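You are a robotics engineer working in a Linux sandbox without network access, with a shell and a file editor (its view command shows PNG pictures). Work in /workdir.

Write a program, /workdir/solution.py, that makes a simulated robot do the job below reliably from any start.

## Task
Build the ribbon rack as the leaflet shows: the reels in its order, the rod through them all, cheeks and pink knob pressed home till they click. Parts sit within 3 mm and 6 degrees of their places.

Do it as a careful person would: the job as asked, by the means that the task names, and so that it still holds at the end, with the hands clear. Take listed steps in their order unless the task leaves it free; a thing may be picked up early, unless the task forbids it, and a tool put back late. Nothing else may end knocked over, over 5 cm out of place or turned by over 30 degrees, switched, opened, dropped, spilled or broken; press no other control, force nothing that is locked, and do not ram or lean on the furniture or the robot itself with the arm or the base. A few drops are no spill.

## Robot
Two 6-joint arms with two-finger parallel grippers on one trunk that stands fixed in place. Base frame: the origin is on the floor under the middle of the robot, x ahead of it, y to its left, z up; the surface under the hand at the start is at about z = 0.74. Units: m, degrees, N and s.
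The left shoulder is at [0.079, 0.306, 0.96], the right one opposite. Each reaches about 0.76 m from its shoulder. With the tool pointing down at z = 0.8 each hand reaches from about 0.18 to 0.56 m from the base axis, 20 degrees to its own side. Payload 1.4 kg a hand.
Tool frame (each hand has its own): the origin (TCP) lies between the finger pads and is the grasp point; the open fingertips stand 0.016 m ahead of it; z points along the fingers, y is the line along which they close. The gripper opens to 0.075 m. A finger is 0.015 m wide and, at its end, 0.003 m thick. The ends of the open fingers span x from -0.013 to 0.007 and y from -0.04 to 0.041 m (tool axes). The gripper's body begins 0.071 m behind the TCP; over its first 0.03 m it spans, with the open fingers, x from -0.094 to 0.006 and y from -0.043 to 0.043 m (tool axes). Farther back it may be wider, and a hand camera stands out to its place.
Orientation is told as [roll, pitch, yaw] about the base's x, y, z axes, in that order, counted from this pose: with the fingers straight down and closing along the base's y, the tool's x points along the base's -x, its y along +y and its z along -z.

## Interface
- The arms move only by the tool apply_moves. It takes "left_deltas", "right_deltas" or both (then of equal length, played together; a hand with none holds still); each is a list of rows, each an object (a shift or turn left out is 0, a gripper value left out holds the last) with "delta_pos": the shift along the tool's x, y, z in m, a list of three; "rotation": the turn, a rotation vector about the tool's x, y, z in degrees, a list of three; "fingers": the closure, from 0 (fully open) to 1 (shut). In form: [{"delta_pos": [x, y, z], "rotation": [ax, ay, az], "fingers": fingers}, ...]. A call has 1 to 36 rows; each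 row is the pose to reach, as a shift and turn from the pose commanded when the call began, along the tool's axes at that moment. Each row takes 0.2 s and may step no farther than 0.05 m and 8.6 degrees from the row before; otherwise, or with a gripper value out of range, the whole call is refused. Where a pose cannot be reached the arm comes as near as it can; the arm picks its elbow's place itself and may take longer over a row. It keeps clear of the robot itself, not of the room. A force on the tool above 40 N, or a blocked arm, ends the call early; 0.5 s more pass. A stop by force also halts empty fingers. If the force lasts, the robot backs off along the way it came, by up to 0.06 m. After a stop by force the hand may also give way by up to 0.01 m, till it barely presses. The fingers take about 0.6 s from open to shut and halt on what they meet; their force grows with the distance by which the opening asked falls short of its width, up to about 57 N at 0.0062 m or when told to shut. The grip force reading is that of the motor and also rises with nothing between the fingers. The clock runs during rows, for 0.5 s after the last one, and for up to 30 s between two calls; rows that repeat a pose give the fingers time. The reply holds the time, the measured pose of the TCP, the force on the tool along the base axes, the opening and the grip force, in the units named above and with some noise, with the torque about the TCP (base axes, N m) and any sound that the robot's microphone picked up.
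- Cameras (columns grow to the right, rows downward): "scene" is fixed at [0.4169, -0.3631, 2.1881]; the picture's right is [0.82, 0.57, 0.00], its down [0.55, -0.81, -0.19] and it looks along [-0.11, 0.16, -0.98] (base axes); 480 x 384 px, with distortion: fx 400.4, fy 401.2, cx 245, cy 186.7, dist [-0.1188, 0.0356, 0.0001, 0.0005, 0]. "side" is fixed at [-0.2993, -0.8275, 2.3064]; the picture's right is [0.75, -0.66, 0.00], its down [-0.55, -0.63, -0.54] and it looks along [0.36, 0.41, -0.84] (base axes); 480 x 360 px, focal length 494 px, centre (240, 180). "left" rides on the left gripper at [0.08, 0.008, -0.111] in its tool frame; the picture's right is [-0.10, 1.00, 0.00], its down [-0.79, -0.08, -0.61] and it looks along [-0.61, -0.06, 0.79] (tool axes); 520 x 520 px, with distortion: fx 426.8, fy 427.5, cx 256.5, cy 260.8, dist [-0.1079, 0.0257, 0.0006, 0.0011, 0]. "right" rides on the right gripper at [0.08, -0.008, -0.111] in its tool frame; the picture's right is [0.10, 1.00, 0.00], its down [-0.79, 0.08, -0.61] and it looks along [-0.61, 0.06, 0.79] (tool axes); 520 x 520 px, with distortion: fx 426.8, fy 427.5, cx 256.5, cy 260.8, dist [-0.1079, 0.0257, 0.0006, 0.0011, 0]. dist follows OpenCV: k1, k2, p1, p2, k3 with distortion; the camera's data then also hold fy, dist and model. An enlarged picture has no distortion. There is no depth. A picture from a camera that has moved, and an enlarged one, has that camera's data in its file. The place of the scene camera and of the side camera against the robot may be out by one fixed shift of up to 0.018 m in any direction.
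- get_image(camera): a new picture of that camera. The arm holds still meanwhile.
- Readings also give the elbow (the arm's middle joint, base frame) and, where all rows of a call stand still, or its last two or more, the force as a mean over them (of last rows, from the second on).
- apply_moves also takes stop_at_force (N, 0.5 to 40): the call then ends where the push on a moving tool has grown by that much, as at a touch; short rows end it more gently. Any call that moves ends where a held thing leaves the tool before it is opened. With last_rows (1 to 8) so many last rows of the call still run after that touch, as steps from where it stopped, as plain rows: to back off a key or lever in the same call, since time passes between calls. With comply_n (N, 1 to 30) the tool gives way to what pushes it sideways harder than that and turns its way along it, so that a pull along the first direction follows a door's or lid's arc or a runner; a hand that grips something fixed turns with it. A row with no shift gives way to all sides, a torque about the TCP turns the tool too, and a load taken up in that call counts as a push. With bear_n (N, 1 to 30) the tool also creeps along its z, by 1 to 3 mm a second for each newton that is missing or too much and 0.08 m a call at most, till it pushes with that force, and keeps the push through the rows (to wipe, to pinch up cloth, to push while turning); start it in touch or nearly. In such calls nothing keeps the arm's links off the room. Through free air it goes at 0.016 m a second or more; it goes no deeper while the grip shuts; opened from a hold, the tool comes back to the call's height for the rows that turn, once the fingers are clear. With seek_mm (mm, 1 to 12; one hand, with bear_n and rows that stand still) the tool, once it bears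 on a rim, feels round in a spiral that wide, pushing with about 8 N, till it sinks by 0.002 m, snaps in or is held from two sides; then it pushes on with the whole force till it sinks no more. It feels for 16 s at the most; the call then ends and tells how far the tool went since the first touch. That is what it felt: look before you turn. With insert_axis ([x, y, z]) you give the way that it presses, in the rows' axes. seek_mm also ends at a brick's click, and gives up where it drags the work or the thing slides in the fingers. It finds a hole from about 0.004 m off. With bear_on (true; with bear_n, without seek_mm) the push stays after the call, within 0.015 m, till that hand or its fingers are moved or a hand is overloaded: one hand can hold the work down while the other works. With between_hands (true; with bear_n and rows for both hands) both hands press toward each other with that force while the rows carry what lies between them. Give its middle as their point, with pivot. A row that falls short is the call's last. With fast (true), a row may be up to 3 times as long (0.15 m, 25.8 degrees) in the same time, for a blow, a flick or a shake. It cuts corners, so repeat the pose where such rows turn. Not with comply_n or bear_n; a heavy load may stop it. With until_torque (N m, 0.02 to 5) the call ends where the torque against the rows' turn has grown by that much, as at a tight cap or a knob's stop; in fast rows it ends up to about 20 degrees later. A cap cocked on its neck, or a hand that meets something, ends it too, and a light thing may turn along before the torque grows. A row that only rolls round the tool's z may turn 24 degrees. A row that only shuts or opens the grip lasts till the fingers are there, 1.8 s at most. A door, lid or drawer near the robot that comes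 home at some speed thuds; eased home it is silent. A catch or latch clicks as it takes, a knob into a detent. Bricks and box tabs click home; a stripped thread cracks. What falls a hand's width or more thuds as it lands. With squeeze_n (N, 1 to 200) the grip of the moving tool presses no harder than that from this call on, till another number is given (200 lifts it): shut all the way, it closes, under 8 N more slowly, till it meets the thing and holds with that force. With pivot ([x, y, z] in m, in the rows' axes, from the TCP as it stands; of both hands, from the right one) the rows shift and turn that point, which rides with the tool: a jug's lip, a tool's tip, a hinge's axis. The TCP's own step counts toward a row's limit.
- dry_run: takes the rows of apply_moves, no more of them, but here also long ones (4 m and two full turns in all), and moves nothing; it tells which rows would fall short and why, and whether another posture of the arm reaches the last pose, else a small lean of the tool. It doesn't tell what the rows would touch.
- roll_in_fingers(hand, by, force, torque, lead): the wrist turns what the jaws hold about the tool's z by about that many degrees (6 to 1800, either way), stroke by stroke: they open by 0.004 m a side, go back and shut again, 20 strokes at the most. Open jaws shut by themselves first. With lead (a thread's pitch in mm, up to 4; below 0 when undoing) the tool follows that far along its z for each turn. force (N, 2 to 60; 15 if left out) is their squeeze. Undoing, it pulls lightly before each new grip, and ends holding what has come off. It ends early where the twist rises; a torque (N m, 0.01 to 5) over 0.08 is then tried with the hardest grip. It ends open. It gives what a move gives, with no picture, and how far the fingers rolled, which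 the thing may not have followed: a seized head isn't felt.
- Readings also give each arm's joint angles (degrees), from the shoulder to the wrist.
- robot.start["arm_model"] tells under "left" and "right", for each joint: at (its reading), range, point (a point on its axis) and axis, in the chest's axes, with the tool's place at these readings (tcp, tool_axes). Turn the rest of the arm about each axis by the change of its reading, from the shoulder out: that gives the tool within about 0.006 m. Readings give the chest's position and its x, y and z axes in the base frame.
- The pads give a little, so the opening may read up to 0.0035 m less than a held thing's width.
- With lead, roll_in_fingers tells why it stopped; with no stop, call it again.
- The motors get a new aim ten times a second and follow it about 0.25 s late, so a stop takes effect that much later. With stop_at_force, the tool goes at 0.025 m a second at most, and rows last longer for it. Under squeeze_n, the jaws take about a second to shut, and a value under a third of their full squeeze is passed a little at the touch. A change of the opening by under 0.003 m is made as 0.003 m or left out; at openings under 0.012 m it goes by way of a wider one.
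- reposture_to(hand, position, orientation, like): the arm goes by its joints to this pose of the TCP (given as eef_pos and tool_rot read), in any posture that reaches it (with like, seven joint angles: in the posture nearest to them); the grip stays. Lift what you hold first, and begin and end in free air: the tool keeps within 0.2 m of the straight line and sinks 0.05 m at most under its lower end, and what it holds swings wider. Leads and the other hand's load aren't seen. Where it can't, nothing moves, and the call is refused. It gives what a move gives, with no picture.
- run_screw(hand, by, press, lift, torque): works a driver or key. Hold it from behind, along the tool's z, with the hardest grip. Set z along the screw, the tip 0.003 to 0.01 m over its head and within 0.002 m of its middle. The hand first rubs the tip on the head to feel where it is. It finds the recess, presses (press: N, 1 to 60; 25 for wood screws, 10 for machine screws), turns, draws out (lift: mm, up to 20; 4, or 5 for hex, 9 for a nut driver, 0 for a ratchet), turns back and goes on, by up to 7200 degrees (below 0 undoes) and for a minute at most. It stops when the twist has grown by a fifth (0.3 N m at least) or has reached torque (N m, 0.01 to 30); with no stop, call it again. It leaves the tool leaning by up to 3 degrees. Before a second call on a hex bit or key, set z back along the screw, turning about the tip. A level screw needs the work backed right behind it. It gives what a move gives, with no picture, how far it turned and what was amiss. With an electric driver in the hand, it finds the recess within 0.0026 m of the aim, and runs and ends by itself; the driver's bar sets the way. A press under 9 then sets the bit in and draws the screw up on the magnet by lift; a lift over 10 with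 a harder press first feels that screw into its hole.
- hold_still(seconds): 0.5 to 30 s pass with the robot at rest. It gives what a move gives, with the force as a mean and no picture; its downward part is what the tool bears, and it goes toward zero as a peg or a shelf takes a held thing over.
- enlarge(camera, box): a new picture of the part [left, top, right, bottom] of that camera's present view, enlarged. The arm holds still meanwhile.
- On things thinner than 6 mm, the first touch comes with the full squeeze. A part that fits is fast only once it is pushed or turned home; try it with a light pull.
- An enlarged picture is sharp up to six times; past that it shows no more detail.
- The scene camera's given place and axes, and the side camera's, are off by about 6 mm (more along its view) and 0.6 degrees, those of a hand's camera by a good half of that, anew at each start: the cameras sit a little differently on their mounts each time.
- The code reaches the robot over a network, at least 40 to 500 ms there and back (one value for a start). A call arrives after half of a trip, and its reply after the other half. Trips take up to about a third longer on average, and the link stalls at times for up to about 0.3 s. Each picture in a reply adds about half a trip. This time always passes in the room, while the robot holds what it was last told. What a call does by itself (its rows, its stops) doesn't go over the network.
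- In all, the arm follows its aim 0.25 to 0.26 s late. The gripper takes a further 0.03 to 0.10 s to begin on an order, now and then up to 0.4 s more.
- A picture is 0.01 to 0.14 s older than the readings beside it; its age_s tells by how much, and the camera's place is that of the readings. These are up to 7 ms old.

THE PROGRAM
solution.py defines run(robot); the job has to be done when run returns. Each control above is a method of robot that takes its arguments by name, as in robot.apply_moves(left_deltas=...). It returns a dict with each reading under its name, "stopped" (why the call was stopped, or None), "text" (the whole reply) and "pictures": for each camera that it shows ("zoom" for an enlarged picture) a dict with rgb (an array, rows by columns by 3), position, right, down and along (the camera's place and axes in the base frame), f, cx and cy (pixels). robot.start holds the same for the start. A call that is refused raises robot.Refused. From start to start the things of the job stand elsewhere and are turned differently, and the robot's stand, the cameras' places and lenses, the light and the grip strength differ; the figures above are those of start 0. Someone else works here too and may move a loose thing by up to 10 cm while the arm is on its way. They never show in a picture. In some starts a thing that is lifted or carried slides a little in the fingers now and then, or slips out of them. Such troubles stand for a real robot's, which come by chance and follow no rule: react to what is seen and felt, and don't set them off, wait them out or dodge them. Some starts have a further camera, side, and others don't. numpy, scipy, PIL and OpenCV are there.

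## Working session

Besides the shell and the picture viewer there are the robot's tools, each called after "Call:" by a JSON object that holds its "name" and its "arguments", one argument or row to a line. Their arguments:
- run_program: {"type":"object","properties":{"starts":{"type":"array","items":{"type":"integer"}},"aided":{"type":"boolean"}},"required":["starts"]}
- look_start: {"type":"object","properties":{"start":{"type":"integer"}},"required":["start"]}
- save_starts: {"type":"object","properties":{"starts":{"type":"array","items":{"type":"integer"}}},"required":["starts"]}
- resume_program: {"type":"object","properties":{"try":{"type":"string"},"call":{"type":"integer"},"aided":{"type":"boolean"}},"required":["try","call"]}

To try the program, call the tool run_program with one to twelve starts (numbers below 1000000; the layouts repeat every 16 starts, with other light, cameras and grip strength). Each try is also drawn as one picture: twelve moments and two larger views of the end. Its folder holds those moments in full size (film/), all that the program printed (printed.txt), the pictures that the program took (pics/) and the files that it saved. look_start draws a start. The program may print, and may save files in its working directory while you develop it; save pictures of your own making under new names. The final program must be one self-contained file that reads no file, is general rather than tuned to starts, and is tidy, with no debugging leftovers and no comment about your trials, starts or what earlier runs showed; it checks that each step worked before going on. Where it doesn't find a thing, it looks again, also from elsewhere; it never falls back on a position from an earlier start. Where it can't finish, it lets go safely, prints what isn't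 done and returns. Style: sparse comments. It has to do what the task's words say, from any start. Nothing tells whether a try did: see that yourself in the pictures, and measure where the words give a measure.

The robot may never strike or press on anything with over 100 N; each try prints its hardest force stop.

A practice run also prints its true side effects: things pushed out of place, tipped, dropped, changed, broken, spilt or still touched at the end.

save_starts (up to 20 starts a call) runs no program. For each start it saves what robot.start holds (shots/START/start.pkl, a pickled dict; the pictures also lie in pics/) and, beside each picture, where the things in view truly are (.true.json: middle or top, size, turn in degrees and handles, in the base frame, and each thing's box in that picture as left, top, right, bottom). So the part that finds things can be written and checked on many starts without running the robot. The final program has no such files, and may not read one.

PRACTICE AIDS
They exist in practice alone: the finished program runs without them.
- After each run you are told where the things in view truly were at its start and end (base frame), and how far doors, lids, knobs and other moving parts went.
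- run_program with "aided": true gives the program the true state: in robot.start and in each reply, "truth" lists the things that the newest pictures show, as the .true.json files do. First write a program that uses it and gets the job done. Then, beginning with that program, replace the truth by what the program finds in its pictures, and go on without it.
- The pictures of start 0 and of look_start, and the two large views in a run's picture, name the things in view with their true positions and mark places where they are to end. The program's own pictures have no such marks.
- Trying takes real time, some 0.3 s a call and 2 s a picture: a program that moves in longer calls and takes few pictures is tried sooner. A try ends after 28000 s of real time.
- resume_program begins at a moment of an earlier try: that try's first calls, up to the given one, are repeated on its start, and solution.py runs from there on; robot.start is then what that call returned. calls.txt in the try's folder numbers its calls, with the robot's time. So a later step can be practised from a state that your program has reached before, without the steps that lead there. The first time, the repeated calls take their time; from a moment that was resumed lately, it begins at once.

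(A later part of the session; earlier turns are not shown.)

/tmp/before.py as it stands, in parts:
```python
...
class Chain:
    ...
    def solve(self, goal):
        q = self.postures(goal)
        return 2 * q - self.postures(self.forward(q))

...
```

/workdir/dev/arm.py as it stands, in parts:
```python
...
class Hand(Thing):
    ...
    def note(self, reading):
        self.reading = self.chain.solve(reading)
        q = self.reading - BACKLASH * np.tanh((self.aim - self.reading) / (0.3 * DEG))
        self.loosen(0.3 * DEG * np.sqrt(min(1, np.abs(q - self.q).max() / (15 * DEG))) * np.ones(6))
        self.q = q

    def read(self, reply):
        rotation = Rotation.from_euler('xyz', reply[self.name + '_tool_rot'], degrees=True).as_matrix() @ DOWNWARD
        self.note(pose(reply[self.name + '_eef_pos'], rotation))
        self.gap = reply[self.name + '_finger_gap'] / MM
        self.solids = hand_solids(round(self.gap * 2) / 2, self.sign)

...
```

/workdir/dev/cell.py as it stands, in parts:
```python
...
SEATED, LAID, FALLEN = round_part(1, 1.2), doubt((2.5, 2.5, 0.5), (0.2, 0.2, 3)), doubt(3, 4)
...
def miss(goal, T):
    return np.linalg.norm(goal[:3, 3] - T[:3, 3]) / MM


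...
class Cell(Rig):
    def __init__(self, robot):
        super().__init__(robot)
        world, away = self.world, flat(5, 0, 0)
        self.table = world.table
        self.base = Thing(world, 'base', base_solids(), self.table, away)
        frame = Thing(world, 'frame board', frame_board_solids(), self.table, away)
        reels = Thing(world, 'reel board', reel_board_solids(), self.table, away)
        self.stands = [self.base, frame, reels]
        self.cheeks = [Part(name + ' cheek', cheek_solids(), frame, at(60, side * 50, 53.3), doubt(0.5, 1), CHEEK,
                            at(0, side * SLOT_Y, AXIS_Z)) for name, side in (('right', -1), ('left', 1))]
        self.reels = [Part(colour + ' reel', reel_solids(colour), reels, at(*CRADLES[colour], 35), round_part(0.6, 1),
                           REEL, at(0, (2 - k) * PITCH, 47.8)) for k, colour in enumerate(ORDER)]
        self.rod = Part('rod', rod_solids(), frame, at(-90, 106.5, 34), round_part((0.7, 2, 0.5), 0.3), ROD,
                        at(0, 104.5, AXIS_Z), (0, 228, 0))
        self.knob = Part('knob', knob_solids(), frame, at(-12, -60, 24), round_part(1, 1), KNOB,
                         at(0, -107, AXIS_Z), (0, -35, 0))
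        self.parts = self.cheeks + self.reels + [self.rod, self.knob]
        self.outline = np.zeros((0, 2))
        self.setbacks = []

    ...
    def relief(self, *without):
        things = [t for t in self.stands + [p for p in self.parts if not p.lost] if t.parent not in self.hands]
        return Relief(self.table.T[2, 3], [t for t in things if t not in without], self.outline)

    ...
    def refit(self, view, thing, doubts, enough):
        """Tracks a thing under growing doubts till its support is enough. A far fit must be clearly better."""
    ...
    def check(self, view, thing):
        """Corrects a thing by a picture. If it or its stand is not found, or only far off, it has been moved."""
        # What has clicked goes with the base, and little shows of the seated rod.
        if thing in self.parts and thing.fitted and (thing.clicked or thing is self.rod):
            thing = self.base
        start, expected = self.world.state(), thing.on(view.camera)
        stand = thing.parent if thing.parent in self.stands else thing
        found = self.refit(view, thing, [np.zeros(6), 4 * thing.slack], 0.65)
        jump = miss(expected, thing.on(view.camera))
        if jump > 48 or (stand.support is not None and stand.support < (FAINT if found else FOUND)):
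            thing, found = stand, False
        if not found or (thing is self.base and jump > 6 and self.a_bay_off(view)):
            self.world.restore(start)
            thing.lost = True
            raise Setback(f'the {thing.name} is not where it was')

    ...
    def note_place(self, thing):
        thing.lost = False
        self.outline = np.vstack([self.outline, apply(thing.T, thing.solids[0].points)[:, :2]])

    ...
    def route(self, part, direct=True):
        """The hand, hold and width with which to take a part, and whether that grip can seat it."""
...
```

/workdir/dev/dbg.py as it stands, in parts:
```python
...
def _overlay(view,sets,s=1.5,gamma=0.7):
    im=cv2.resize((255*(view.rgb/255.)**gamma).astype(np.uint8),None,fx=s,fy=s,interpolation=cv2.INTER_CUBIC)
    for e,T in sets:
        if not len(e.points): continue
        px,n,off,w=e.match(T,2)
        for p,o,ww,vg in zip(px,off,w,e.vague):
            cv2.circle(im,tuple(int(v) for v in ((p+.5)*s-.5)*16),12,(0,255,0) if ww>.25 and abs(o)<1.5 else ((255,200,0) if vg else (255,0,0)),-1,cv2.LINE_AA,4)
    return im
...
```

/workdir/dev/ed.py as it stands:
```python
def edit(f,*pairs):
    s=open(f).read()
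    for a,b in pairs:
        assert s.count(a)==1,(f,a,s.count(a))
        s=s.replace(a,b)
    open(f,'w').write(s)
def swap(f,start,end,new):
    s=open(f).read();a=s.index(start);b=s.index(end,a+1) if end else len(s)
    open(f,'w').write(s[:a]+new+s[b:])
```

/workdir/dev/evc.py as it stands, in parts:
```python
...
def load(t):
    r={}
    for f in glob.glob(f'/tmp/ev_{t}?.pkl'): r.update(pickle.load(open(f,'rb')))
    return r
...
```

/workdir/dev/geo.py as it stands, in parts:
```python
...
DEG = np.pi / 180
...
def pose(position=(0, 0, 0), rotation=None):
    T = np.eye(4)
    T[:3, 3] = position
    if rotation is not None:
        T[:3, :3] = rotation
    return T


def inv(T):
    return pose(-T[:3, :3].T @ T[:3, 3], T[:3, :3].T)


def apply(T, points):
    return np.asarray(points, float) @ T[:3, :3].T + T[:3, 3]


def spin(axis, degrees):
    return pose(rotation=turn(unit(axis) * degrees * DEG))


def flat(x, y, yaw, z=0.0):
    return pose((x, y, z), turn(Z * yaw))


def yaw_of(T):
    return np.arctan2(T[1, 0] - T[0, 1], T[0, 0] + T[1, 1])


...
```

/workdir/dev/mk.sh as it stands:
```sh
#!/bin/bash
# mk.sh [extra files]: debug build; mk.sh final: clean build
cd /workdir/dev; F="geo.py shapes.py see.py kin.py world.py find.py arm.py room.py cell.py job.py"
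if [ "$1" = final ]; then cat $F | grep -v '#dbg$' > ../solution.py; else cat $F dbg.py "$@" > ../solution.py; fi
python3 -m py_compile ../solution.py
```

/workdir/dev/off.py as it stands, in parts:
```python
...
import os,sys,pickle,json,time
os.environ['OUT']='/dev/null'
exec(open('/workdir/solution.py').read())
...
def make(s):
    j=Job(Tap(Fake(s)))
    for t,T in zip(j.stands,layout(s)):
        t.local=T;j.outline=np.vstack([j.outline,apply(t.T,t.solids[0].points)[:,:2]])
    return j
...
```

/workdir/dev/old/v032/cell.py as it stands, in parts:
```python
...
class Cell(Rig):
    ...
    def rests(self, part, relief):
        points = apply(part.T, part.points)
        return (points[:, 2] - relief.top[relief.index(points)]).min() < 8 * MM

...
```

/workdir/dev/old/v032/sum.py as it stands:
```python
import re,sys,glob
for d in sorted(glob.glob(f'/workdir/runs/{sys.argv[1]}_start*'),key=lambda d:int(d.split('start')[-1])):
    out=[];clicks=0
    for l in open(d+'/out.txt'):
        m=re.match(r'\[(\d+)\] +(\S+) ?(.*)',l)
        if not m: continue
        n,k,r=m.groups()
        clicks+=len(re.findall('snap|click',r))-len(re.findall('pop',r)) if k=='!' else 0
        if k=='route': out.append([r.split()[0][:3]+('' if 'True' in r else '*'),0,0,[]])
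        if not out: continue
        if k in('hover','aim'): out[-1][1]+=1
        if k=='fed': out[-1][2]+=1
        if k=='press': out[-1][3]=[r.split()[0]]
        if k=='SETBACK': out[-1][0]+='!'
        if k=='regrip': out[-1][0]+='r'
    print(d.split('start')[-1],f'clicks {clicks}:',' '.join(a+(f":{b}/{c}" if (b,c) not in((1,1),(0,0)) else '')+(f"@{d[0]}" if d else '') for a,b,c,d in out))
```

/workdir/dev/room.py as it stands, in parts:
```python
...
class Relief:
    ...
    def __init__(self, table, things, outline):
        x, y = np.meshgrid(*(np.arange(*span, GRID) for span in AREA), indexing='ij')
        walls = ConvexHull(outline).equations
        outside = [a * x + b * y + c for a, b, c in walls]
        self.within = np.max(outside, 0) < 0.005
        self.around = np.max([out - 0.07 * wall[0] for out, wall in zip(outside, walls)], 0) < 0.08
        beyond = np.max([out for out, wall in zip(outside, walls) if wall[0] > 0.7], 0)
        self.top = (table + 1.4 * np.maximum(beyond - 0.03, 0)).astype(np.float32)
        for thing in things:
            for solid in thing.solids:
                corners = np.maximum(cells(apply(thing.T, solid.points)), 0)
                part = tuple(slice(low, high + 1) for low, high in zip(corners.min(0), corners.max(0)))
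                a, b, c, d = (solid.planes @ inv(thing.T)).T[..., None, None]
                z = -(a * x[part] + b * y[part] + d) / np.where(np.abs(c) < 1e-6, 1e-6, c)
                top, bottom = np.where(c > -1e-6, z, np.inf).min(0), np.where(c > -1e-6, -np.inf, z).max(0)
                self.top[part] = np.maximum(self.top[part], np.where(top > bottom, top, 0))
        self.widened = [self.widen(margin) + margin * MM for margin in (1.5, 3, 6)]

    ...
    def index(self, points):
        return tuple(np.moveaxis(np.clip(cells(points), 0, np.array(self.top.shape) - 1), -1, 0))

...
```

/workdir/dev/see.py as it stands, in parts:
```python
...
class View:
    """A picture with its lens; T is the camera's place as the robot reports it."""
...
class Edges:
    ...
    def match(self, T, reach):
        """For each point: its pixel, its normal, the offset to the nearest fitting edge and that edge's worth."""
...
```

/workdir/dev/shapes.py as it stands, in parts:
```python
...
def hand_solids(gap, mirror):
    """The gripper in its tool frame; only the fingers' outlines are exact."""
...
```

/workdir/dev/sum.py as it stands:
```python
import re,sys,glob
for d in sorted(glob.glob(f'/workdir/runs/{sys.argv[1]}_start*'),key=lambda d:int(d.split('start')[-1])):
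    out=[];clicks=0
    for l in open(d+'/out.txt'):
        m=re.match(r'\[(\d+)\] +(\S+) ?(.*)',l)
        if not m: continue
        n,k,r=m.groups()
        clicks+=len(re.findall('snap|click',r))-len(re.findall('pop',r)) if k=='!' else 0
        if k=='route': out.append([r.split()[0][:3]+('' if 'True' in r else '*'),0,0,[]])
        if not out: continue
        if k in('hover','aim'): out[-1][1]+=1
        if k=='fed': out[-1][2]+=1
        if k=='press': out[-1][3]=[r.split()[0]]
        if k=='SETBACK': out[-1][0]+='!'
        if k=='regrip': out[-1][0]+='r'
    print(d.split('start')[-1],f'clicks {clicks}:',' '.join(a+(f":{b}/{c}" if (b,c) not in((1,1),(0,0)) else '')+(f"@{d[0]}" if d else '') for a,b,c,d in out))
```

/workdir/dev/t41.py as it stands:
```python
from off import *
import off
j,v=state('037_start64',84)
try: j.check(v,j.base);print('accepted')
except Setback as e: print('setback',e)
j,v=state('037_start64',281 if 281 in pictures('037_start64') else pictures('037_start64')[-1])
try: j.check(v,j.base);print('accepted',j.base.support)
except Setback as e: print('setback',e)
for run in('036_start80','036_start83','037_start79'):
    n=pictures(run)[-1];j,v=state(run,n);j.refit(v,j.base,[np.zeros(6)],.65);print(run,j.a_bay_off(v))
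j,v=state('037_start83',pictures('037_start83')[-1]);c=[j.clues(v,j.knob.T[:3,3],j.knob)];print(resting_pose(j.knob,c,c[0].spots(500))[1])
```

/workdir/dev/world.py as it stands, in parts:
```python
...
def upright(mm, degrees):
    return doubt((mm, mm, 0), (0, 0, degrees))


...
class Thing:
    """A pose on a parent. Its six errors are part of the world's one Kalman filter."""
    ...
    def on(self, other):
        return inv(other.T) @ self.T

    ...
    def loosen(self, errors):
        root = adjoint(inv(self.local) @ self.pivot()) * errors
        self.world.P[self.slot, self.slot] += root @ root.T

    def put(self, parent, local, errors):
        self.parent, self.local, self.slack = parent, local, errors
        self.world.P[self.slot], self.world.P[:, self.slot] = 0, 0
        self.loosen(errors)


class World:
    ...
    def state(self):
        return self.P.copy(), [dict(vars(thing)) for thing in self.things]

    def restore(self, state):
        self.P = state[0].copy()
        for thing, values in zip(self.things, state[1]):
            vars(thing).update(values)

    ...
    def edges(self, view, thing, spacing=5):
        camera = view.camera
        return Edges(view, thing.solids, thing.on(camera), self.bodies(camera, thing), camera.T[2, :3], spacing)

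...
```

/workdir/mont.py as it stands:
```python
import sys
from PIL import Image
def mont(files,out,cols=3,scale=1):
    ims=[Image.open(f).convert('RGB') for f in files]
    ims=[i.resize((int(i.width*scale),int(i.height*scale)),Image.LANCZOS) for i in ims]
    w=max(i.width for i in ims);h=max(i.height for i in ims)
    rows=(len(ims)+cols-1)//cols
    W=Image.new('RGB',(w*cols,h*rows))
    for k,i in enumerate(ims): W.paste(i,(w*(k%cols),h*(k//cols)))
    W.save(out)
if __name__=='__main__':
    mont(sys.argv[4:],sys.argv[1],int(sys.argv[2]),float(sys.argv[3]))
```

```bash
cd /workdir/dev && python3 - <<'E'
from ed import edit
edit('room.py',("np.max([out - 0.07 * wall[0] for out, wall in zip(outside, walls)], 0) < 0.08","np.max([out - 0.05 * max(wall[0], 0) for out, wall in zip(outside, walls)], 0) < 0.1"))
E
./mk.sh && cat > t43.py <<'E'
import off
from off import *
off._out=open('/dev/null','w')
rng=np.random.default_rng(int(sys.argv[1]))
for trial in range(int(sys.argv[2])):
    s=rng.integers(16);j=make(s);j.base.local=flat(.39,j.base.local[1,3]*.7,5*DEG)
    part=[j.knob,j.knob,j.knob,j.reels[1],j.reels[3],j.rod,j.cheeks[0]][rng.integers(7)]
    for p in j.parts[:j.parts.index(part)]: p.parent,p.local,p.fitted=j.base,p.seat,True
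    rel=j.relief(part)
    home=apply(part.T,part.middle)[:2]
    if part is j.knob and rng.random()<.7: home=np.array([rng.uniform(.29,.53),j.base.T[1,3]+rng.uniform(.05,.2)])
    for _ in range(500):
        a=rng.uniform(0,6.28);xy=home+rng.uniform(.04,.1)*np.array([np.cos(a),np.sin(a)])
        T=pose((*xy,rel.top[rel.index(xy)]))@spin(Z,rng.uniform(-50,50))@part.kind.rests[0]@pose(-part.middle*[1,1,0])
        h=rel.top[rel.index(apply(T,part.points))]
        if np.ptp(h)<.001 and h.max()<.75 and xy[0]>.2: break
    else: continue
    part.put(j.table,inv(j.table.T)@T,FALLEN);j.note_place(part)
    try: hand,hold,w,direct=j.route(part);r=f'{hand.name} {direct}'
    except Setback as e: r='FAIL '+str(e)
    print(s,part.name,xy*1000,round(yaw_of(T)/DEG),r,file=sys.stdout,flush=True)
E
export OMP_NUM_THREADS=1; (timeout 500 python3 t43.py 0 45 > /tmp/a0.txt 2>&1 & timeout 500 python3 t43.py 1 45 > /tmp/a1.txt 2>&1; wait); cat /tmp/a0.txt /tmp/a1.txt | wc -l;  cat /tmp/a0.txt /tmp/a1.txt | sed 's/ \+/ /g' | grep -e FAIL -e Error -e '\[ *2[0-7]'
```

```text
90
7 knob [273.4 -7.3] -12 right True
14 rod [270.6 338.3] 0 left False
3 knob [238.3 192.3] -32 left False
4 rod [222.3 327.3] 22 left False
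13 yellow reel [ 264.2 -330.5] 34 right False
6 rod [262.4 409.1] 0 left False
2 knob [578. 262.2] -34 FAIL no hand can take the knob
```

```bash
cd /workdir/dev && cat > t44.py <<'E'
import re,glob,collections,numpy as np
S=collections.defaultdict(list)
for f in sorted(glob.glob('/workdir/runs/03[0-7]_start*/out.txt')):
    L=open(f).read().split('\n');part=None;last={}
    for l in L:
        m=re.match(r'\[(\d+)\] (route|regrip) (\w+ reel|\w+ cheek|rod|knob)',l)
        if m: part=m[3];kind=m[2];last={}
        m=re.match(r'\[(\d+)\] +~\w+:.*?'+str(part)+r'=([\d.]+)',l)
        if m and part: last[m[1]]=max(last.get(m[1],0),float(m[2]))
        if 'grasped '+str(part) in l:
            for n,v in last.items(): S[kind+' '+part.split()[-1]].append((v,f.split('/')[-2][1:].replace('_start',':')+':'+n))
            part=None
for k,v in S.items(): v.sort();print(k,len(v),'median',v[len(v)//2][0],v[:7])
E
python3 t44.py | tr -d "'"; cat > t45.py <<'E'
import off
from off import *
from PIL import Image
j=make(12)
def V(n,name):
    p=json.load(open(f'/workdir/runs/038_start92/pics/{n}_{name}.json'));p['rgb']=np.array(Image.open(f'/workdir/runs/038_start92/pics/{n}_{name}.png').convert('RGB'));return p
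print({k:v for k,v in V(216,'left').items() if k!='rgb'})
E
python3 t45.py | cut -c1-600
```

```text
route cheek 434 median 0.93 [(0.56, 34:64:82), (0.57, 37:71:27), (0.58, 32:58:68), (0.59, 34:62:24), (0.59, 35:71:24), (0.59, 37:71:30), (0.6, 34:64:129)]
route reel 712 median 0.84 [(0.73, 32:57:130), (0.73, 36:79:146), (0.74, 36:84:131), (0.75, 32:50:370), (0.75, 33:57:124), (0.75, 37:71:132), (0.76, 32:48:110)]
route rod 186 median 0.95 [(0.83, 30:33:205), (0.83, 33:50:321), (0.85, 30:34:211), (0.85, 30:34:213), (0.85, 36:79:202), (0.86, 30:42:219), (0.86, 36:76:211)]
route knob 272 median 0.99 [(0.54, 32:56:435), (0.62, 32:56:432), (0.63, 32:56:371), (0.64, 32:56:374), (0.69, 32:56:347), (0.69, 32:56:368), (0.73, 33:50:451)]
regrip rod 119 median 0.94 [(0.87, 33:50:492), (0.9, 30:30:249), (0.9, 34:46:291), (0.91, 31:36:241), (0.91, 34:46:289), (0.91, 34:63:287), (0.91, 36:76:275)]
regrip knob 62 median 0.99 [(0.93, 32:56:583), (0.97, 31:3:322), (0.97, 34:65:320), (0.98, 30:32:315), (0.98, 30:38:285), (0.98, 31:35:305), (0.98, 31:39:344)]
{'position': [0.2368, 0.2706, 0.9327], 'right': [0.2059, 0.9782, 0.0235], 'down': [0.6283, -0.1506, 0.7632], 'along': [0.7502, -0.1424, -0.6456], 'f': 426.8, 'cx': 256.5, 'cy': 260.8, 'fy': 427.5, 'dist': [-0.1079, 0.0257, 0.0006, 0.0011, 0], 'model': 'radial', 'age_s': 0.091}
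```

```bash
cd /workdir/dev && cat > t45.py <<'E'
import off
from off import *
from PIL import Image
j=make(12)
j.left.mount=j.left.mount
def V(n,name):
    p=json.load(open(f'/workdir/runs/038_start92/pics/{n}_{name}.json'));p['rgb']=np.array(Image.open(f'/workdir/runs/038_start92/pics/{n}_{name}.png').convert('RGB'))
    v=View(p,j.left.camera);j.left.aim=j.left.chain.solve(v.T@inv(j.left.mount));j.left.note(v.T@inv(j.left.mount));return v
j.left.solids=hand_solids(44,1)
for p in j.parts[:7]: p.parent,p.local,p.fitted=j.base,p.seat,True
j.stands[1].loosen(upright(3,1))
for n in (216,218):
    v=V(n,'left')
    try: j.check(v,j.knob);print(n,'ok',j.knob.support,j.knob.local[:3,3]*1000)
    except Setback as e: print(n,e)
    cv2.imwrite(f'/tmp/o{n}.png',off._overlay(v,[(j.world.edges(v,j.knob),j.knob.on(v.camera))],1.5)[:390,200:590,::-1])
E
NOOV=1 python3 t45.py | cut -c1-170; cd ..; python3 mont.py /tmp/m.png 2 1 /tmp/o216.png /tmp/o218.png
```

```text
[0]       ~left: frame board=0.85 knob=1.00 moved [ 6.6  1.8  4.8  0.3 -1.5 -1.1] 0.6s
216 ok 0.9987864077669902 [-12.1 -59.9  24.1]
[0]       ~left: frame board=0.80 knob=0.00 moved [-1.   0.1 -1.1 -0.   0.1  0. ] 0.4s
[0]       ~left: frame board=0.80 knob=0.17 moved [-1.   0.1 -1.1 -0.   0.1  0. ] 0.4s
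218 the knob is not where it was
```

View /tmp/m.png

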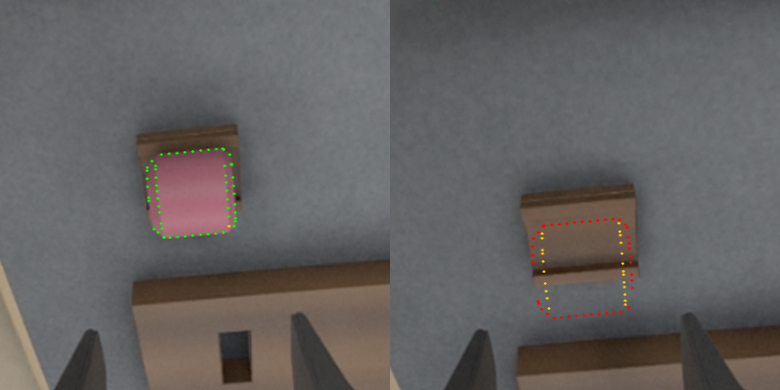

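```bash
cd /workdir/dev && python3 - <<'E'
s=open('t45.py').read().split('for n in (216,218):')[0]
open('t45.py','w').write(s+'''
off._out=open('/dev/null','w')
j.check(V(216,'left'),j.knob);v=V(218,'left');st=j.world.state();R=[]
for k in range(40):
    j.world.restore(st);j.world.random=np.random.default_rng(k);j.left.loosen(np.full(6,.1*DEG*(k%3)))
    ok=j.refit(v,j.knob,[np.zeros(6),4*j.knob.slack],.65);R.append(round(float(j.knob.support or 0),2))
print(sorted(R),file=sys.stdout)
''')
E
NOOV=1 OMP_NUM_THREADS=1 python3 t45.py | cut -c1-300
```

```text
[0.0, 0.0, 0.0, 0.0, 0.0, 0.0, 0.0, 0.0, 0.0, 0.06, 0.06, 0.08, 0.12, 0.14, 0.15, 0.19, 0.23, 0.23, 0.23, 0.23, 0.24, 0.25, 0.26, 0.26, 0.26, 0.26, 0.29, 0.31, 0.32, 0.32, 0.33, 0.33, 0.34, 0.34, 0.35, 0.35, 0.36, 0.44, 0.44, 0.51]
```

```bash
cd /workdir/dev && python3 - <<'E'
from ed import edit
edit('cell.py',("""        jump = miss(expected, thing.on(view.camera))
""","""        if found and thing is self.knob and stand is self.frame:
            found = thing.support > 0.62  # the empty cradle has much the same outline
        jump = miss(expected, thing.on(view.camera))
"""),("""        frame = Thing(world, 'frame board'""","""        self.frame = frame = Thing(world, 'frame board'"""))
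E
./mk.sh && NOOV=1 OMP_NUM_THREADS=1 python3 t41.py 2>&1 | grep -v -e '  ~' -e rivals | cut -c1-100
```

```text
setback the base is not where it was
accepted 0.8514318561872911
036_start80 False
036_start83 False
037_start79 False
0.496970965495546
```

Call:
{"name": "run_program", "arguments": {
  "starts": [89,92,99,100,101,102,103,104,105,106]
}}

```text
start 89: the program ran to its end; ended at 685 s after 314 calls; force stops 0; side effects: none; picture: runs/039_start89/film.png
truly, at the start (base frame, m): ribbon rack base middle [0.421, -0.127, 0.759], turned -102.0 degrees; red ribbon reel middle [0.477, -0.507, 0.775], turned 5.0 degrees; yellow ribbon reel middle [0.355, -0.481, 0.775], turned 5.0 degrees; green ribbon reel middle [0.466, -0.357, 0.775], turned 5.0 degrees; blue ribbon reel middle [0.349, -0.402, 0.775], turned 5.0 degrees; purple ribbon reel middle [0.471, -0.432, 0.775], turned 5.0 degrees; rack rod middle [0.35, 0.182, 0.774], turned -2.0 degrees; rack cheek middle [0.502, 0.222, 0.782], turned -92.0 degrees; rack cheek middle [0.499, 0.123, 0.782], turned -92.0 degrees; end knob middle [0.426, 0.115, 0.764], turned -2.0 degrees; ribbon rack frame parts board middle [0.441, 0.175, 0.756], turned -92.0 degrees; ribbon rack reel parts board middle [0.412, -0.437, 0.754], turned -86.0 degrees
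truly, at the end (base frame, m): ribbon rack base middle [0.42, -0.13, 0.759], turned -80.0 degrees; red ribbon reel middle [0.409, -0.064, 0.787], turned -170.0 degrees; yellow ribbon reel middle [0.414, -0.097, 0.787], turned -172.0 degrees; green ribbon reel middle [0.42, -0.13, 0.787], turned -169.0 degrees; blue ribbon reel middle [0.426, -0.164, 0.787], turned -172.0 degrees; purple ribbon reel middle [0.431, -0.198, 0.787], turned -170.0 degrees; rack rod middle [0.42, -0.128, 0.79], turned 10.0 degrees; rack cheek middle [0.405, -0.043, 0.78], turned -81.0 degrees; rack cheek middle [0.435, -0.218, 0.78], turned -80.0 degrees; end knob middle [0.438, -0.235, 0.79], turned 10.0 degrees; ribbon rack reel parts board middle [0.412, -0.437, 0.754], turned -85.0 degrees
The rack is built.

start 92: the program ran to its end; ended at 725 s after 320 calls; force stops 0; side effects: none; picture: runs/039_start92/film.png
truly, at the start (base frame, m): ribbon rack base middle [0.42, 0.016, 0.759], turned -96.0 degrees; red ribbon reel middle [0.444, -0.368, 0.775], turned 3.0 degrees; yellow ribbon reel middle [0.322, -0.339, 0.775], turned 3.0 degrees; green ribbon reel middle [0.436, -0.218, 0.775], turned 4.0 degrees; blue ribbon reel middle [0.318, -0.259, 0.775], turned 3.0 degrees; purple ribbon reel middle [0.44, -0.293, 0.775], turned 3.0 degrees; rack rod middle [0.263, 0.322, 0.774], turned -5.0 degrees; rack cheek middle [0.417, 0.357, 0.782], turned -95.0 degrees; rack cheek middle [0.409, 0.257, 0.782], turned -95.0 degrees; end knob middle [0.337, 0.253, 0.764], turned -4.0 degrees; ribbon rack reel parts board middle [0.38, -0.296, 0.754], turned -87.0 degrees; ribbon rack frame parts board middle [0.353, 0.312, 0.756], turned -95.0 degrees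; leaflet middle [0.703, -0.017, 0.873], turned -79.0 degrees
truly, at the end (base frame, m): ribbon rack base middle [0.378, 0.017, 0.759], turned -85.0 degrees; red ribbon reel middle [0.372, 0.085, 0.787], turned 5.0 degrees; yellow ribbon reel middle [0.375, 0.051, 0.787], turned 5.0 degrees; green ribbon reel middle [0.378, 0.017, 0.787], turned 5.0 degrees; blue ribbon reel middle [0.381, -0.016, 0.787], turned 5.0 degrees; purple ribbon reel middle [0.384, -0.051, 0.787], turned 5.0 degrees; rack rod middle [0.378, 0.02, 0.79], turned 5.0 degrees; rack cheek middle [0.37, 0.106, 0.78], turned -86.0 degrees; rack cheek middle [0.386, -0.071, 0.78], turned -84.0 degrees; end knob middle [0.387, -0.089, 0.79], turned -175.0 degrees; ribbon rack frame parts board middle [0.353, 0.312, 0.756], turned -95.0 degrees; ribbon rack reel parts board middle [0.381, -0.296, 0.754], turned -87.0 degrees; doll quilt middle [0.591, -0.532, 0.759], its own corners [[0.567, -0.575, 0.741], [0.502, -0.521, 0.741], [0.722, -0.533, 0.741], [0.674, -0.647, 0.741]], 26% lying open
The rack is built.

start 99: the program ran to its end; ended at 614 s after 289 calls; force stops 0; side effects: none; picture: runs/039_start99/film.png
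truly, at the start (base frame, m): ribbon rack base middle [0.509, 0.02, 0.759], turned -112.0 degrees; red ribbon reel middle [0.533, -0.371, 0.775], turned -3.0 degrees; yellow ribbon reel middle [0.415, -0.328, 0.775], turned -3.0 degrees; green ribbon reel middle [0.542, -0.221, 0.775], turned -3.0 degrees; blue ribbon reel middle [0.42, -0.248, 0.775], turned -3.0 degrees; purple ribbon reel middle [0.537, -0.296, 0.775], turned -3.0 degrees; rack rod middle [0.388, 0.337, 0.774], turned 7.0 degrees; rack cheek middle [0.532, 0.402, 0.782], turned -83.0 degrees; rack cheek middle [0.544, 0.302, 0.782], turned -83.0 degrees; end knob middle [0.474, 0.284, 0.764], turned 7.0 degrees; ribbon rack reel parts board middle [0.477, -0.292, 0.754], turned -93.0 degrees; ribbon rack frame parts board middle [0.479, 0.345, 0.756], turned -83.0 degrees
truly, at the end (base frame, m): ribbon rack base middle [0.385, 0.019, 0.759], turned -90.0 degrees; red ribbon reel middle [0.385, 0.087, 0.787], turned 0.0 degrees; yellow ribbon reel middle [0.385, 0.053, 0.787], turned 4.0 degrees; green ribbon reel middle [0.385, 0.019, 0.787], turned 1.0 degrees; blue ribbon reel middle [0.385, -0.015, 0.787], turned 0.0 degrees; purple ribbon reel middle [0.385, -0.05, 0.787], turned -1.0 degrees; rack rod middle [0.385, 0.022, 0.79], turned 0.0 degrees; rack cheek middle [0.385, 0.108, 0.78], turned -91.0 degrees; rack cheek middle [0.385, -0.07, 0.78], turned -89.0 degrees; end knob middle [0.385, -0.087, 0.79], turned 0.0 degrees; ribbon rack reel parts board middle [0.48, -0.292, 0.754], turned -93.0 degrees; ribbon rack frame parts board middle [0.479, 0.345, 0.756], turned -83.0 degrees
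The rack is built.

start 100: the program ran to its end; ended at 640 s after 265 calls; force stops 0; side effects: none; picture: runs/039_start100/film.png
truly, at the start (base frame, m): ribbon rack base middle [0.385, 0.003, 0.759], turned -94.0 degrees; red ribbon reel middle [0.413, -0.391, 0.775], turned 2.0 degrees; yellow ribbon reel middle [0.292, -0.359, 0.775], turned 2.0 degrees; green ribbon reel middle [0.409, -0.241, 0.775], turned 2.0 degrees; blue ribbon reel middle [0.29, -0.279, 0.775], turned 2.0 degrees; purple ribbon reel middle [0.411, -0.316, 0.775], turned 2.0 degrees; rack rod middle [0.297, 0.331, 0.774], turned 17.0 degrees; rack cheek middle [0.427, 0.42, 0.782], turned -73.0 degrees; rack cheek middle [0.457, 0.324, 0.782], turned -73.0 degrees; end knob middle [0.391, 0.293, 0.764], turned 17.0 degrees; ribbon rack frame parts board middle [0.385, 0.354, 0.756], turned -73.0 degrees; ribbon rack reel parts board middle [0.351, -0.317, 0.754], turned -88.0 degrees; leaflet middle [0.72, 0.015, 0.873], turned -93.0 degrees
truly, at the end (base frame, m): ribbon rack base middle [0.383, 0.003, 0.759], turned -94.0 degrees; red ribbon reel middle [0.387, 0.071, 0.787], turned 177.0 degrees; yellow ribbon reel middle [0.385, 0.037, 0.787], turned -4.0 degrees; green ribbon reel middle [0.383, 0.003, 0.787], turned -4.0 degrees; blue ribbon reel middle [0.381, -0.031, 0.787], turned -4.0 degrees; purple ribbon reel middle [0.378, -0.065, 0.787], turned -4.0 degrees; rack rod middle [0.383, 0.006, 0.79], turned -4.0 degrees; rack cheek middle [0.389, 0.092, 0.78], turned -95.0 degrees; rack cheek middle [0.377, -0.085, 0.78], turned -93.0 degrees; end knob middle [0.376, -0.103, 0.79], turned -4.0 degrees; ribbon rack frame parts board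 middle [0.385, 0.354, 0.756], turned -73.0 degrees; ribbon rack reel parts board middle [0.351, -0.317, 0.754], turned -88.0 degrees; doll quilt middle [0.591, -0.532, 0.759], its own corners [[0.567, -0.574, 0.741], [0.502, -0.521, 0.741], [0.723, -0.532, 0.741], [0.675, -0.647, 0.741]], 26% lying open
The rack is built.

start 101: the program ran to its end; ended at 815 s after 326 calls; force stops 0; side effects: none; picture: runs/039_start101/film.png
truly, at the start (base frame, m): ribbon rack base middle [0.47, -0.056, 0.759], turned -91.0 degrees; red ribbon reel middle [0.451, -0.434, 0.775], turned -8.0 degrees; yellow ribbon reel middle [0.337, -0.383, 0.775], turned -8.0 degrees; green ribbon reel middle [0.472, -0.286, 0.775], turned -7.0 degrees; blue ribbon reel middle [0.349, -0.304, 0.775], turned -8.0 degrees; purple ribbon reel middle [0.462, -0.36, 0.775], turned -8.0 degrees; rack rod middle [0.342, 0.27, 0.774], turned 11.0 degrees; rack cheek middle [0.482, 0.344, 0.782], turned -79.0 degrees; rack cheek middle [0.501, 0.246, 0.782], turned -79.0 degrees; end knob middle [0.432, 0.223, 0.764], turned 11.0 degrees; ribbon rack reel parts board middle [0.402, -0.352, 0.754], turned -98.0 degrees; ribbon rack frame parts board middle [0.432, 0.284, 0.756], turned -79.0 degrees
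truly, at the end (base frame, m): ribbon rack base middle [0.354, -0.011, 0.759], turned -85.0 degrees; red ribbon reel middle [0.348, 0.056, 0.787], turned -173.0 degrees; yellow ribbon reel middle [0.351, 0.022, 0.787], turned -176.0 degrees; green ribbon reel middle [0.354, -0.012, 0.787], turned -176.0 degrees; blue ribbon reel middle [0.357, -0.046, 0.787], turned -174.0 degrees; purple ribbon reel middle [0.36, -0.08, 0.787], turned -175.0 degrees; rack rod middle [0.354, -0.009, 0.79], turned 5.0 degrees; rack cheek middle [0.346, 0.077, 0.78], turned -86.0 degrees; rack cheek middle [0.362, -0.1, 0.78], turned -84.0 degrees; end knob middle [0.363, -0.117, 0.79], turned 5.0 degrees; ribbon rack reel parts board middle [0.402, -0.352, 0.754], turned -98.0 degrees; ribbon rack frame parts board middle [0.432, 0.284, 0.756], turned -79.0 degrees; doll quilt middle [0.641, -0.582, 0.759], its own corners [[0.617, -0.624, 0.741], [0.552, -0.571, 0.741], [0.773, -0.582, 0.741], [0.725, -0.697, 0.741]], 26% lying open
Setback: the knob is not where it was
The rack is built.

start 102: the program ran to its end; ended at 718 s after 336 calls; force stops 0; side effects: none; picture: runs/039_start102/film.png
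truly, at the start (base frame, m): ribbon rack base middle [0.473, 0.003, 0.759], turned -79.0 degrees; red ribbon reel middle [0.468, -0.371, 0.775], turned -4.0 degrees; yellow ribbon reel middle [0.351, -0.328, 0.775], turned -4.0 degrees; green ribbon reel middle [0.479, -0.222, 0.775], turned -3.0 degrees; blue ribbon reel middle [0.357, -0.248, 0.775], turned -4.0 degrees; purple ribbon reel middle [0.473, -0.296, 0.775], turned -4.0 degrees; rack rod middle [0.317, 0.354, 0.774], turned -4.0 degrees; rack cheek middle [0.47, 0.391, 0.782], turned -94.0 degrees; rack cheek middle [0.464, 0.291, 0.782], turned -94.0 degrees; end knob middle [0.391, 0.286, 0.764], turned -4.0 degrees; ribbon rack frame parts board middle [0.407, 0.345, 0.756], turned -94.0 degrees; ribbon rack reel parts board middle [0.414, -0.292, 0.754], turned -94.0 degrees
truly, at the end (base frame, m): ribbon rack base middle [0.355, 0.023, 0.759], turned -79.0 degrees; red ribbon reel middle [0.342, 0.089, 0.787], turned 11.0 degrees; yellow ribbon reel middle [0.349, 0.056, 0.787], turned 11.0 degrees; green ribbon reel middle [0.355, 0.023, 0.787], turned 11.0 degrees; blue ribbon reel middle [0.362, -0.011, 0.787], turned 11.0 degrees; purple ribbon reel middle [0.368, -0.045, 0.787], turned 11.0 degrees; rack rod middle [0.354, 0.026, 0.79], turned 11.0 degrees; rack cheek middle [0.338, 0.11, 0.78], turned -79.0 degrees; rack cheek middle [0.372, -0.064, 0.78], turned -79.0 degrees; end knob middle [0.375, -0.082, 0.79], turned 11.0 degrees; ribbon rack frame parts board middle [0.407, 0.345, 0.756], turned -94.0 degrees; ribbon rack reel parts board middle [0.415, -0.292, 0.754], turned -94.0 degrees; doll quilt middle [0.641, -0.532, 0.759], its own corners [[0.617, -0.575, 0.741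], [0.552, -0.521, 0.741], [0.772, -0.533, 0.741], [0.724, -0.647, 0.741]], 26% lying open
The rack is built.

start 103: the program ran to its end; ended at 714 s after 329 calls; force stops 0; side effects: none; picture: runs/039_start103/film.png
truly, at the start (base frame, m): ribbon rack base middle [0.518, -0.138, 0.759], turned -84.0 degrees; red ribbon reel middle [0.512, -0.533, 0.775], turned 1.0 degrees; yellow ribbon reel middle [0.392, -0.499, 0.775], turned 1.0 degrees; green ribbon reel middle [0.511, -0.383, 0.775], turned 1.0 degrees; blue ribbon reel middle [0.391, -0.419, 0.775], turned 1.0 degrees; purple ribbon reel middle [0.511, -0.458, 0.775], turned 1.0 degrees; rack rod middle [0.364, 0.163, 0.774], turned 5.0 degrees; rack cheek middle [0.51, 0.223, 0.782], turned -85.0 degrees; rack cheek middle [0.519, 0.123, 0.782], turned -85.0 degrees; end knob middle [0.449, 0.107, 0.764], turned 5.0 degrees; ribbon rack reel parts board middle [0.451, -0.458, 0.754], turned -89.0 degrees; ribbon rack frame parts board middle [0.455, 0.168, 0.756], turned -85.0 degrees
truly, at the end (base frame, m): ribbon rack base middle [0.429, -0.115, 0.759], turned -78.0 degrees; red ribbon reel middle [0.415, -0.048, 0.787], turned 12.0 degrees; yellow ribbon reel middle [0.422, -0.082, 0.787], turned 12.0 degrees; green ribbon reel middle [0.429, -0.115, 0.787], turned 12.0 degrees; blue ribbon reel middle [0.436, -0.148, 0.787], turned 12.0 degrees; purple ribbon reel middle [0.443, -0.182, 0.787], turned 12.0 degrees; rack rod middle [0.429, -0.112, 0.79], turned 12.0 degrees; rack cheek middle [0.411, -0.028, 0.78], turned -79.0 degrees; rack cheek middle [0.447, -0.202, 0.78], turned -78.0 degrees; end knob middle [0.451, -0.219, 0.79], turned -168.0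 degrees; ribbon rack reel parts board middle [0.453, -0.459, 0.754], turned -89.0 degrees
The rack is built.

start 104: the program ran to its end; ended at 697 s after 320 calls; force stops 0; side effects: none; picture: runs/039_start104/film.png
truly, at the start (base frame, m): ribbon rack base middle [0.484, -0.051, 0.759], turned -92.0 degrees; red ribbon reel middle [0.517, -0.417, 0.775], turned -7.0 degrees; yellow ribbon reel middle [0.403, -0.367, 0.775], turned -7.0 degrees; green ribbon reel middle [0.536, -0.269, 0.775], turned -6.0 degrees; blue ribbon reel middle [0.413, -0.288, 0.775], turned -7.0 degrees; purple ribbon reel middle [0.527, -0.343, 0.775], turned -7.0 degrees; rack rod middle [0.401, 0.249, 0.774], turned 6.0 degrees; rack cheek middle [0.546, 0.31, 0.782], turned -84.0 degrees; rack cheek middle [0.556, 0.211, 0.782], turned -84.0 degrees; end knob middle [0.486, 0.194, 0.764], turned 6.0 degrees; ribbon rack reel parts board middle [0.467, -0.335, 0.754], turned -97.0 degrees; ribbon rack frame parts board middle [0.491, 0.254, 0.756], turned -84.0 degrees
truly, at the end (base frame, m): ribbon rack base middle [0.432, -0.038, 0.759], turned -90.0 degrees; red ribbon reel middle [0.432, 0.03, 0.787], turned 0.0 degrees; yellow ribbon reel middle [0.432, -0.005, 0.787], turned -2.0 degrees; green ribbon reel middle [0.432, -0.039, 0.787], turned -176.0 degrees; blue ribbon reel middle [0.432, -0.073, 0.787], turned -179.0 degrees; purple ribbon reel middle [0.433, -0.107, 0.787], turned -179.0 degrees; rack rod middle [0.432, -0.036, 0.79], turned 0.0 degrees; rack cheek middle [0.432, 0.051, 0.78], turned -90.0 degrees; rack cheek middle [0.433, -0.127, 0.78], turned -90.0 degrees; end knob middle [0.433, -0.145, 0.79], turned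 0.0 degrees; ribbon rack reel parts board middle [0.468, -0.335, 0.754], turned -97.0 degrees; ribbon rack frame parts board middle [0.491, 0.255, 0.756], turned -84.0 degrees
The rack is built.

start 105: the program ran to its end; ended at 695 s after 315 calls; force stops 0; side effects: none; picture: runs/039_start105/film.png
truly, at the start (base frame, m): ribbon rack base middle [0.421, -0.127, 0.759], turned -102.0 degrees; red ribbon reel middle [0.477, -0.507, 0.775], turned 5.0 degrees; yellow ribbon reel middle [0.355, -0.481, 0.775], turned 5.0 degrees; green ribbon reel middle [0.466, -0.357, 0.775], turned 5.0 degrees; blue ribbon reel middle [0.349, -0.402, 0.775], turned 5.0 degrees; purple ribbon reel middle [0.471, -0.432, 0.775], turned 5.0 degrees; rack rod middle [0.35, 0.182, 0.774], turned -2.0 degrees; rack cheek middle [0.502, 0.222, 0.782], turned -92.0 degrees; rack cheek middle [0.499, 0.123, 0.782], turned -92.0 degrees; end knob middle [0.426, 0.115, 0.764], turned -2.0 degrees; ribbon rack reel parts board middle [0.412, -0.437, 0.754], turned -86.0 degrees; ribbon rack frame parts board middle [0.441, 0.175, 0.756], turned -92.0 degrees
truly, at the end (base frame, m): ribbon rack base middle [0.395, -0.129, 0.759], turned -86.0 degrees; red ribbon reel middle [0.39, -0.061, 0.787], turned 4.0 degrees; yellow ribbon reel middle [0.393, -0.096, 0.787], turned -176.0 degrees; green ribbon reel middle [0.395, -0.129, 0.787], turned 4.0 degrees; blue ribbon reel middle [0.398, -0.163, 0.787], turned 5.0 degrees; purple ribbon reel middle [0.4, -0.197, 0.787], turned 4.0 degrees; rack rod middle [0.395, -0.127, 0.79], turned 4.0 degrees; rack cheek middle [0.388, -0.04, 0.78], turned -86.0 degrees; rack cheek middle [0.402, -0.218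, 0.78], turned -85.0 degrees; end knob middle [0.403, -0.235, 0.79], turned -176.0 degrees; ribbon rack reel parts board middle [0.411, -0.437, 0.754], turned -85.0 degrees
The rack is built.

start 106: the program ran to its end; ended at 717 s after 335 calls; force stops 0; side effects: none; picture: runs/039_start106/film.png
truly, at the start (base frame, m): ribbon rack base middle [0.514, -0.039, 0.759], turned -104.0 degrees; red ribbon reel middle [0.528, -0.416, 0.775], turned 1.0 degrees; yellow ribbon reel middle [0.407, -0.384, 0.775], turned 1.0 degrees; green ribbon reel middle [0.525, -0.266, 0.775], turned 2.0 degrees; blue ribbon reel middle [0.406, -0.304, 0.775], turned 2.0 degrees; purple ribbon reel middle [0.526, -0.341, 0.775], turned 1.0 degrees; rack rod middle [0.394, 0.301, 0.774], turned -4.0 degrees; rack cheek middle [0.547, 0.337, 0.782], turned -94.0 degrees; rack cheek middle [0.541, 0.238, 0.782], turned -94.0 degrees; end knob middle [0.469, 0.232, 0.764], turned -4.0 degrees; ribbon rack reel parts board middle [0.467, -0.342, 0.754], turned -89.0 degrees; ribbon rack frame parts board middle [0.484, 0.291, 0.756], turned -94.0 degrees
truly, at the end (base frame, m): ribbon rack base middle [0.394, -0.046, 0.759], turned -95.0 degrees; red ribbon reel middle [0.4, 0.021, 0.787], turned -4.0 degrees; yellow ribbon reel middle [0.397, -0.013, 0.787], turned -4.0 degrees; green ribbon reel middle [0.394, -0.047, 0.787], turned -5.0 degrees; blue ribbon reel middle [0.391, -0.081, 0.787], turned -5.0 degrees; purple ribbon reel middle [0.388, -0.115, 0.787], turned -5.0 degrees; rack rod middle [0.395, -0.044, 0.79], turned -5.0 degrees; rack cheek middle [0.402, 0.042, 0.78], turned -96.0 degrees; rack cheek middle [0.387, -0.135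, 0.78], turned -94.0 degrees; end knob middle [0.385, -0.152, 0.79], turned 175.0 degrees; ribbon rack reel parts board middle [0.468, -0.342, 0.754], turned -89.0 degrees; ribbon rack frame parts board middle [0.484, 0.292, 0.756], turned -94.0 degrees
The rack is built.
```

```bash
cd /workdir/dev && python3 sum.py 039; grep -l BUG ../runs/039_start*/printed.txt; mkdir -p old/v039 && cp *.py mk.sh old/v039/ 2>/dev/null; ls; cat mk.sh
```

```text
89 clicks 3: rig* rig@20 lef@20 red yel gre blu pur kno* rod:1/8 knorr:4/2@20
92 clicks 3: rig@20 lef@20 red yel gre blu pur kno* rod* rod:1/9 knorr:5/2@20
99 clicks 3: rig@20 lef@20 red yel gre blu pur rod:2/9 kno* knor:2/2@17
100 clicks 3: rig@20 lef@20 red yel gre blu pur kno* rod:1/8 knor:1/2@17
101 clicks 3: rig@20 lef@20 red yel gre blu pur rod:1/8 kno* kno! kno* knorr:2/2@20
102 clicks 3: rig@20 lef@20 red yel gre blu pur rod* rod:2/12 kno* knorr:1/2@20
103 clicks 3: rig* rig@20 lef@20 red yel gre blu pur rod:3/9 kno* knorr:3/2@20
104 clicks 3: rig@17 lef@20 red yel gre blu pur rod:4/9 kno* knorr:4/2@20
105 clicks 3: rig* rig@20 lef@20 red yel gre blu pur kno* rod:1/8 knorr:3/2@20
106 clicks 3: rig@17 lef:2/2@20 red yel gre blu pur rod:5/10 kno* knorr:3/2@17
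all.sh
arm.py
bench.py
cell.py
dbg.py
dims.py
e1.py
e10.py
e11.py
e12.py
e13.py
e14.py
e15.py
e16.py
e2.py
e3.py
e4.py
e5.py
e6.py
e7.py
e8.py
e9.py
ed.py
ev.py
ev.sh
evc.py
find.py
fing.json
fing.py
flex.py
fr.py
fr2.py
fr3.py
geo.py
job.py
kin.py
lib0.py
mk.sh
mod0.py
mv.sh
o.sh
o1.txt
o2.txt
obs_frame.pkl
obs_frame2.pkl
obs_reels.pkl
off.py
old
par.json
par.py
reach.py
rec.py
replay.py
res.py
room.py
see.py
shapes.py
sum.py
t.py
t1.py
t10.py
t11.py
t12.py
t13.py
t14.py
t15.py
t16.py
t2.py
t20.py
t21.py
t22.py
t23.py
t24.py
t3.py
t30.py
t31.py
t32.py
t33.py
t34.py
t35.py
t36.py
t37.py
t38.py
t4.py
t40.py
t41.py
t42.py
t43.py
t44.py
t45.py
t5.py
t6.py
t7.py
t8.py
t9.py
tools.py
world.py
#!/bin/bash
# mk.sh [extra files]: debug build; mk.sh final: clean build
cd /workdir/dev; F="geo.py shapes.py see.py kin.py world.py find.py arm.py room.py cell.py job.py"
if [ "$1" = final ]; then cat $F | grep -v '#dbg$' > ../solution.py; else cat $F dbg.py "$@" > ../solution.py; fi
python3 -m py_compile ../solution.py
```

```bash
cd /workdir/dev && ./mk.sh final && grep -c -e 'say(' -e dbg ../solution.py; wc ../solution.py; grep -n -e 'open(' -e 'pickle' -e 'json' -e 'truth' -e 'print(' ../solution.py; awk 'length>125' ../solution.py | wc -l; grep -n '#' ../solution.py | head -80
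```

```text
0
  2065  12073 101318 ../solution.py
2049:        print('Not fitted: ' + ', '.join(missing) if missing else 'All is fitted, but the last check could not be made.')
2058:                print('The rack is built.')
2060:                print('The rack is put together, but not all clicks were heard.')
2064:            print(f'Setback: {setback}')
0
22:# ---------------------------------------------------------------- geometry
149:# ---------------------------------------------------------------- the kit, in mm
150:# Axes of the base and the boards: x away from the robot, y to the left, z up from the table.
151:# Every part has its origin on the rod's axis, which is its y.
238:# ---------------------------------------------------------------- seeing
352:        # Between things of like brightness, shading hides the edge and only the hue shows it.
395:# ---------------------------------------------------------------- the arm's geometry
456:# ---------------------------------------------------------------- what is where
458:FOUND, FAINT = 0.45, 0.33  # shares of a thing's edges that show in a picture
632:# ---------------------------------------------------------------- finding things anywhere on the table
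636:PALETTE = np.array(list(dict(COLOURS, pine=(195, 159, 108)).values()))  # a face of pine is paler than its edge
786:# ---------------------------------------------------------------- moving soft arms
1025:# ---------------------------------------------------------------- room for the hands
1089:# ---------------------------------------------------------------- ways to hold a part
1127:# Rod and knob are set on with the fingers leaning toward the rack: the camera sees the way, and the wrist can push.
1152:# ---------------------------------------------------------------- the work place
1156:# A held part mostly stays as it was in the fingers, but it may have slid.
1236:    # Going about
1278:    # Looking
1322:        # What has clicked goes with the base, and little shows of the seated rod.
1329:            found = thing.support > 0.62  # the empty cradle has much the same outline
1472:    # Choosing grips
1561:    # Taking and laying
1666:# ---------------------------------------------------------------- the job
1670:LEAD = 115  # mm by which the aim may lie beyond the tool in a push
1840:        # Drawn the way in which a push makes the soft arm sink, the corner stays in the slot.
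1993:                # Upright fingers would press on the cheek.
```

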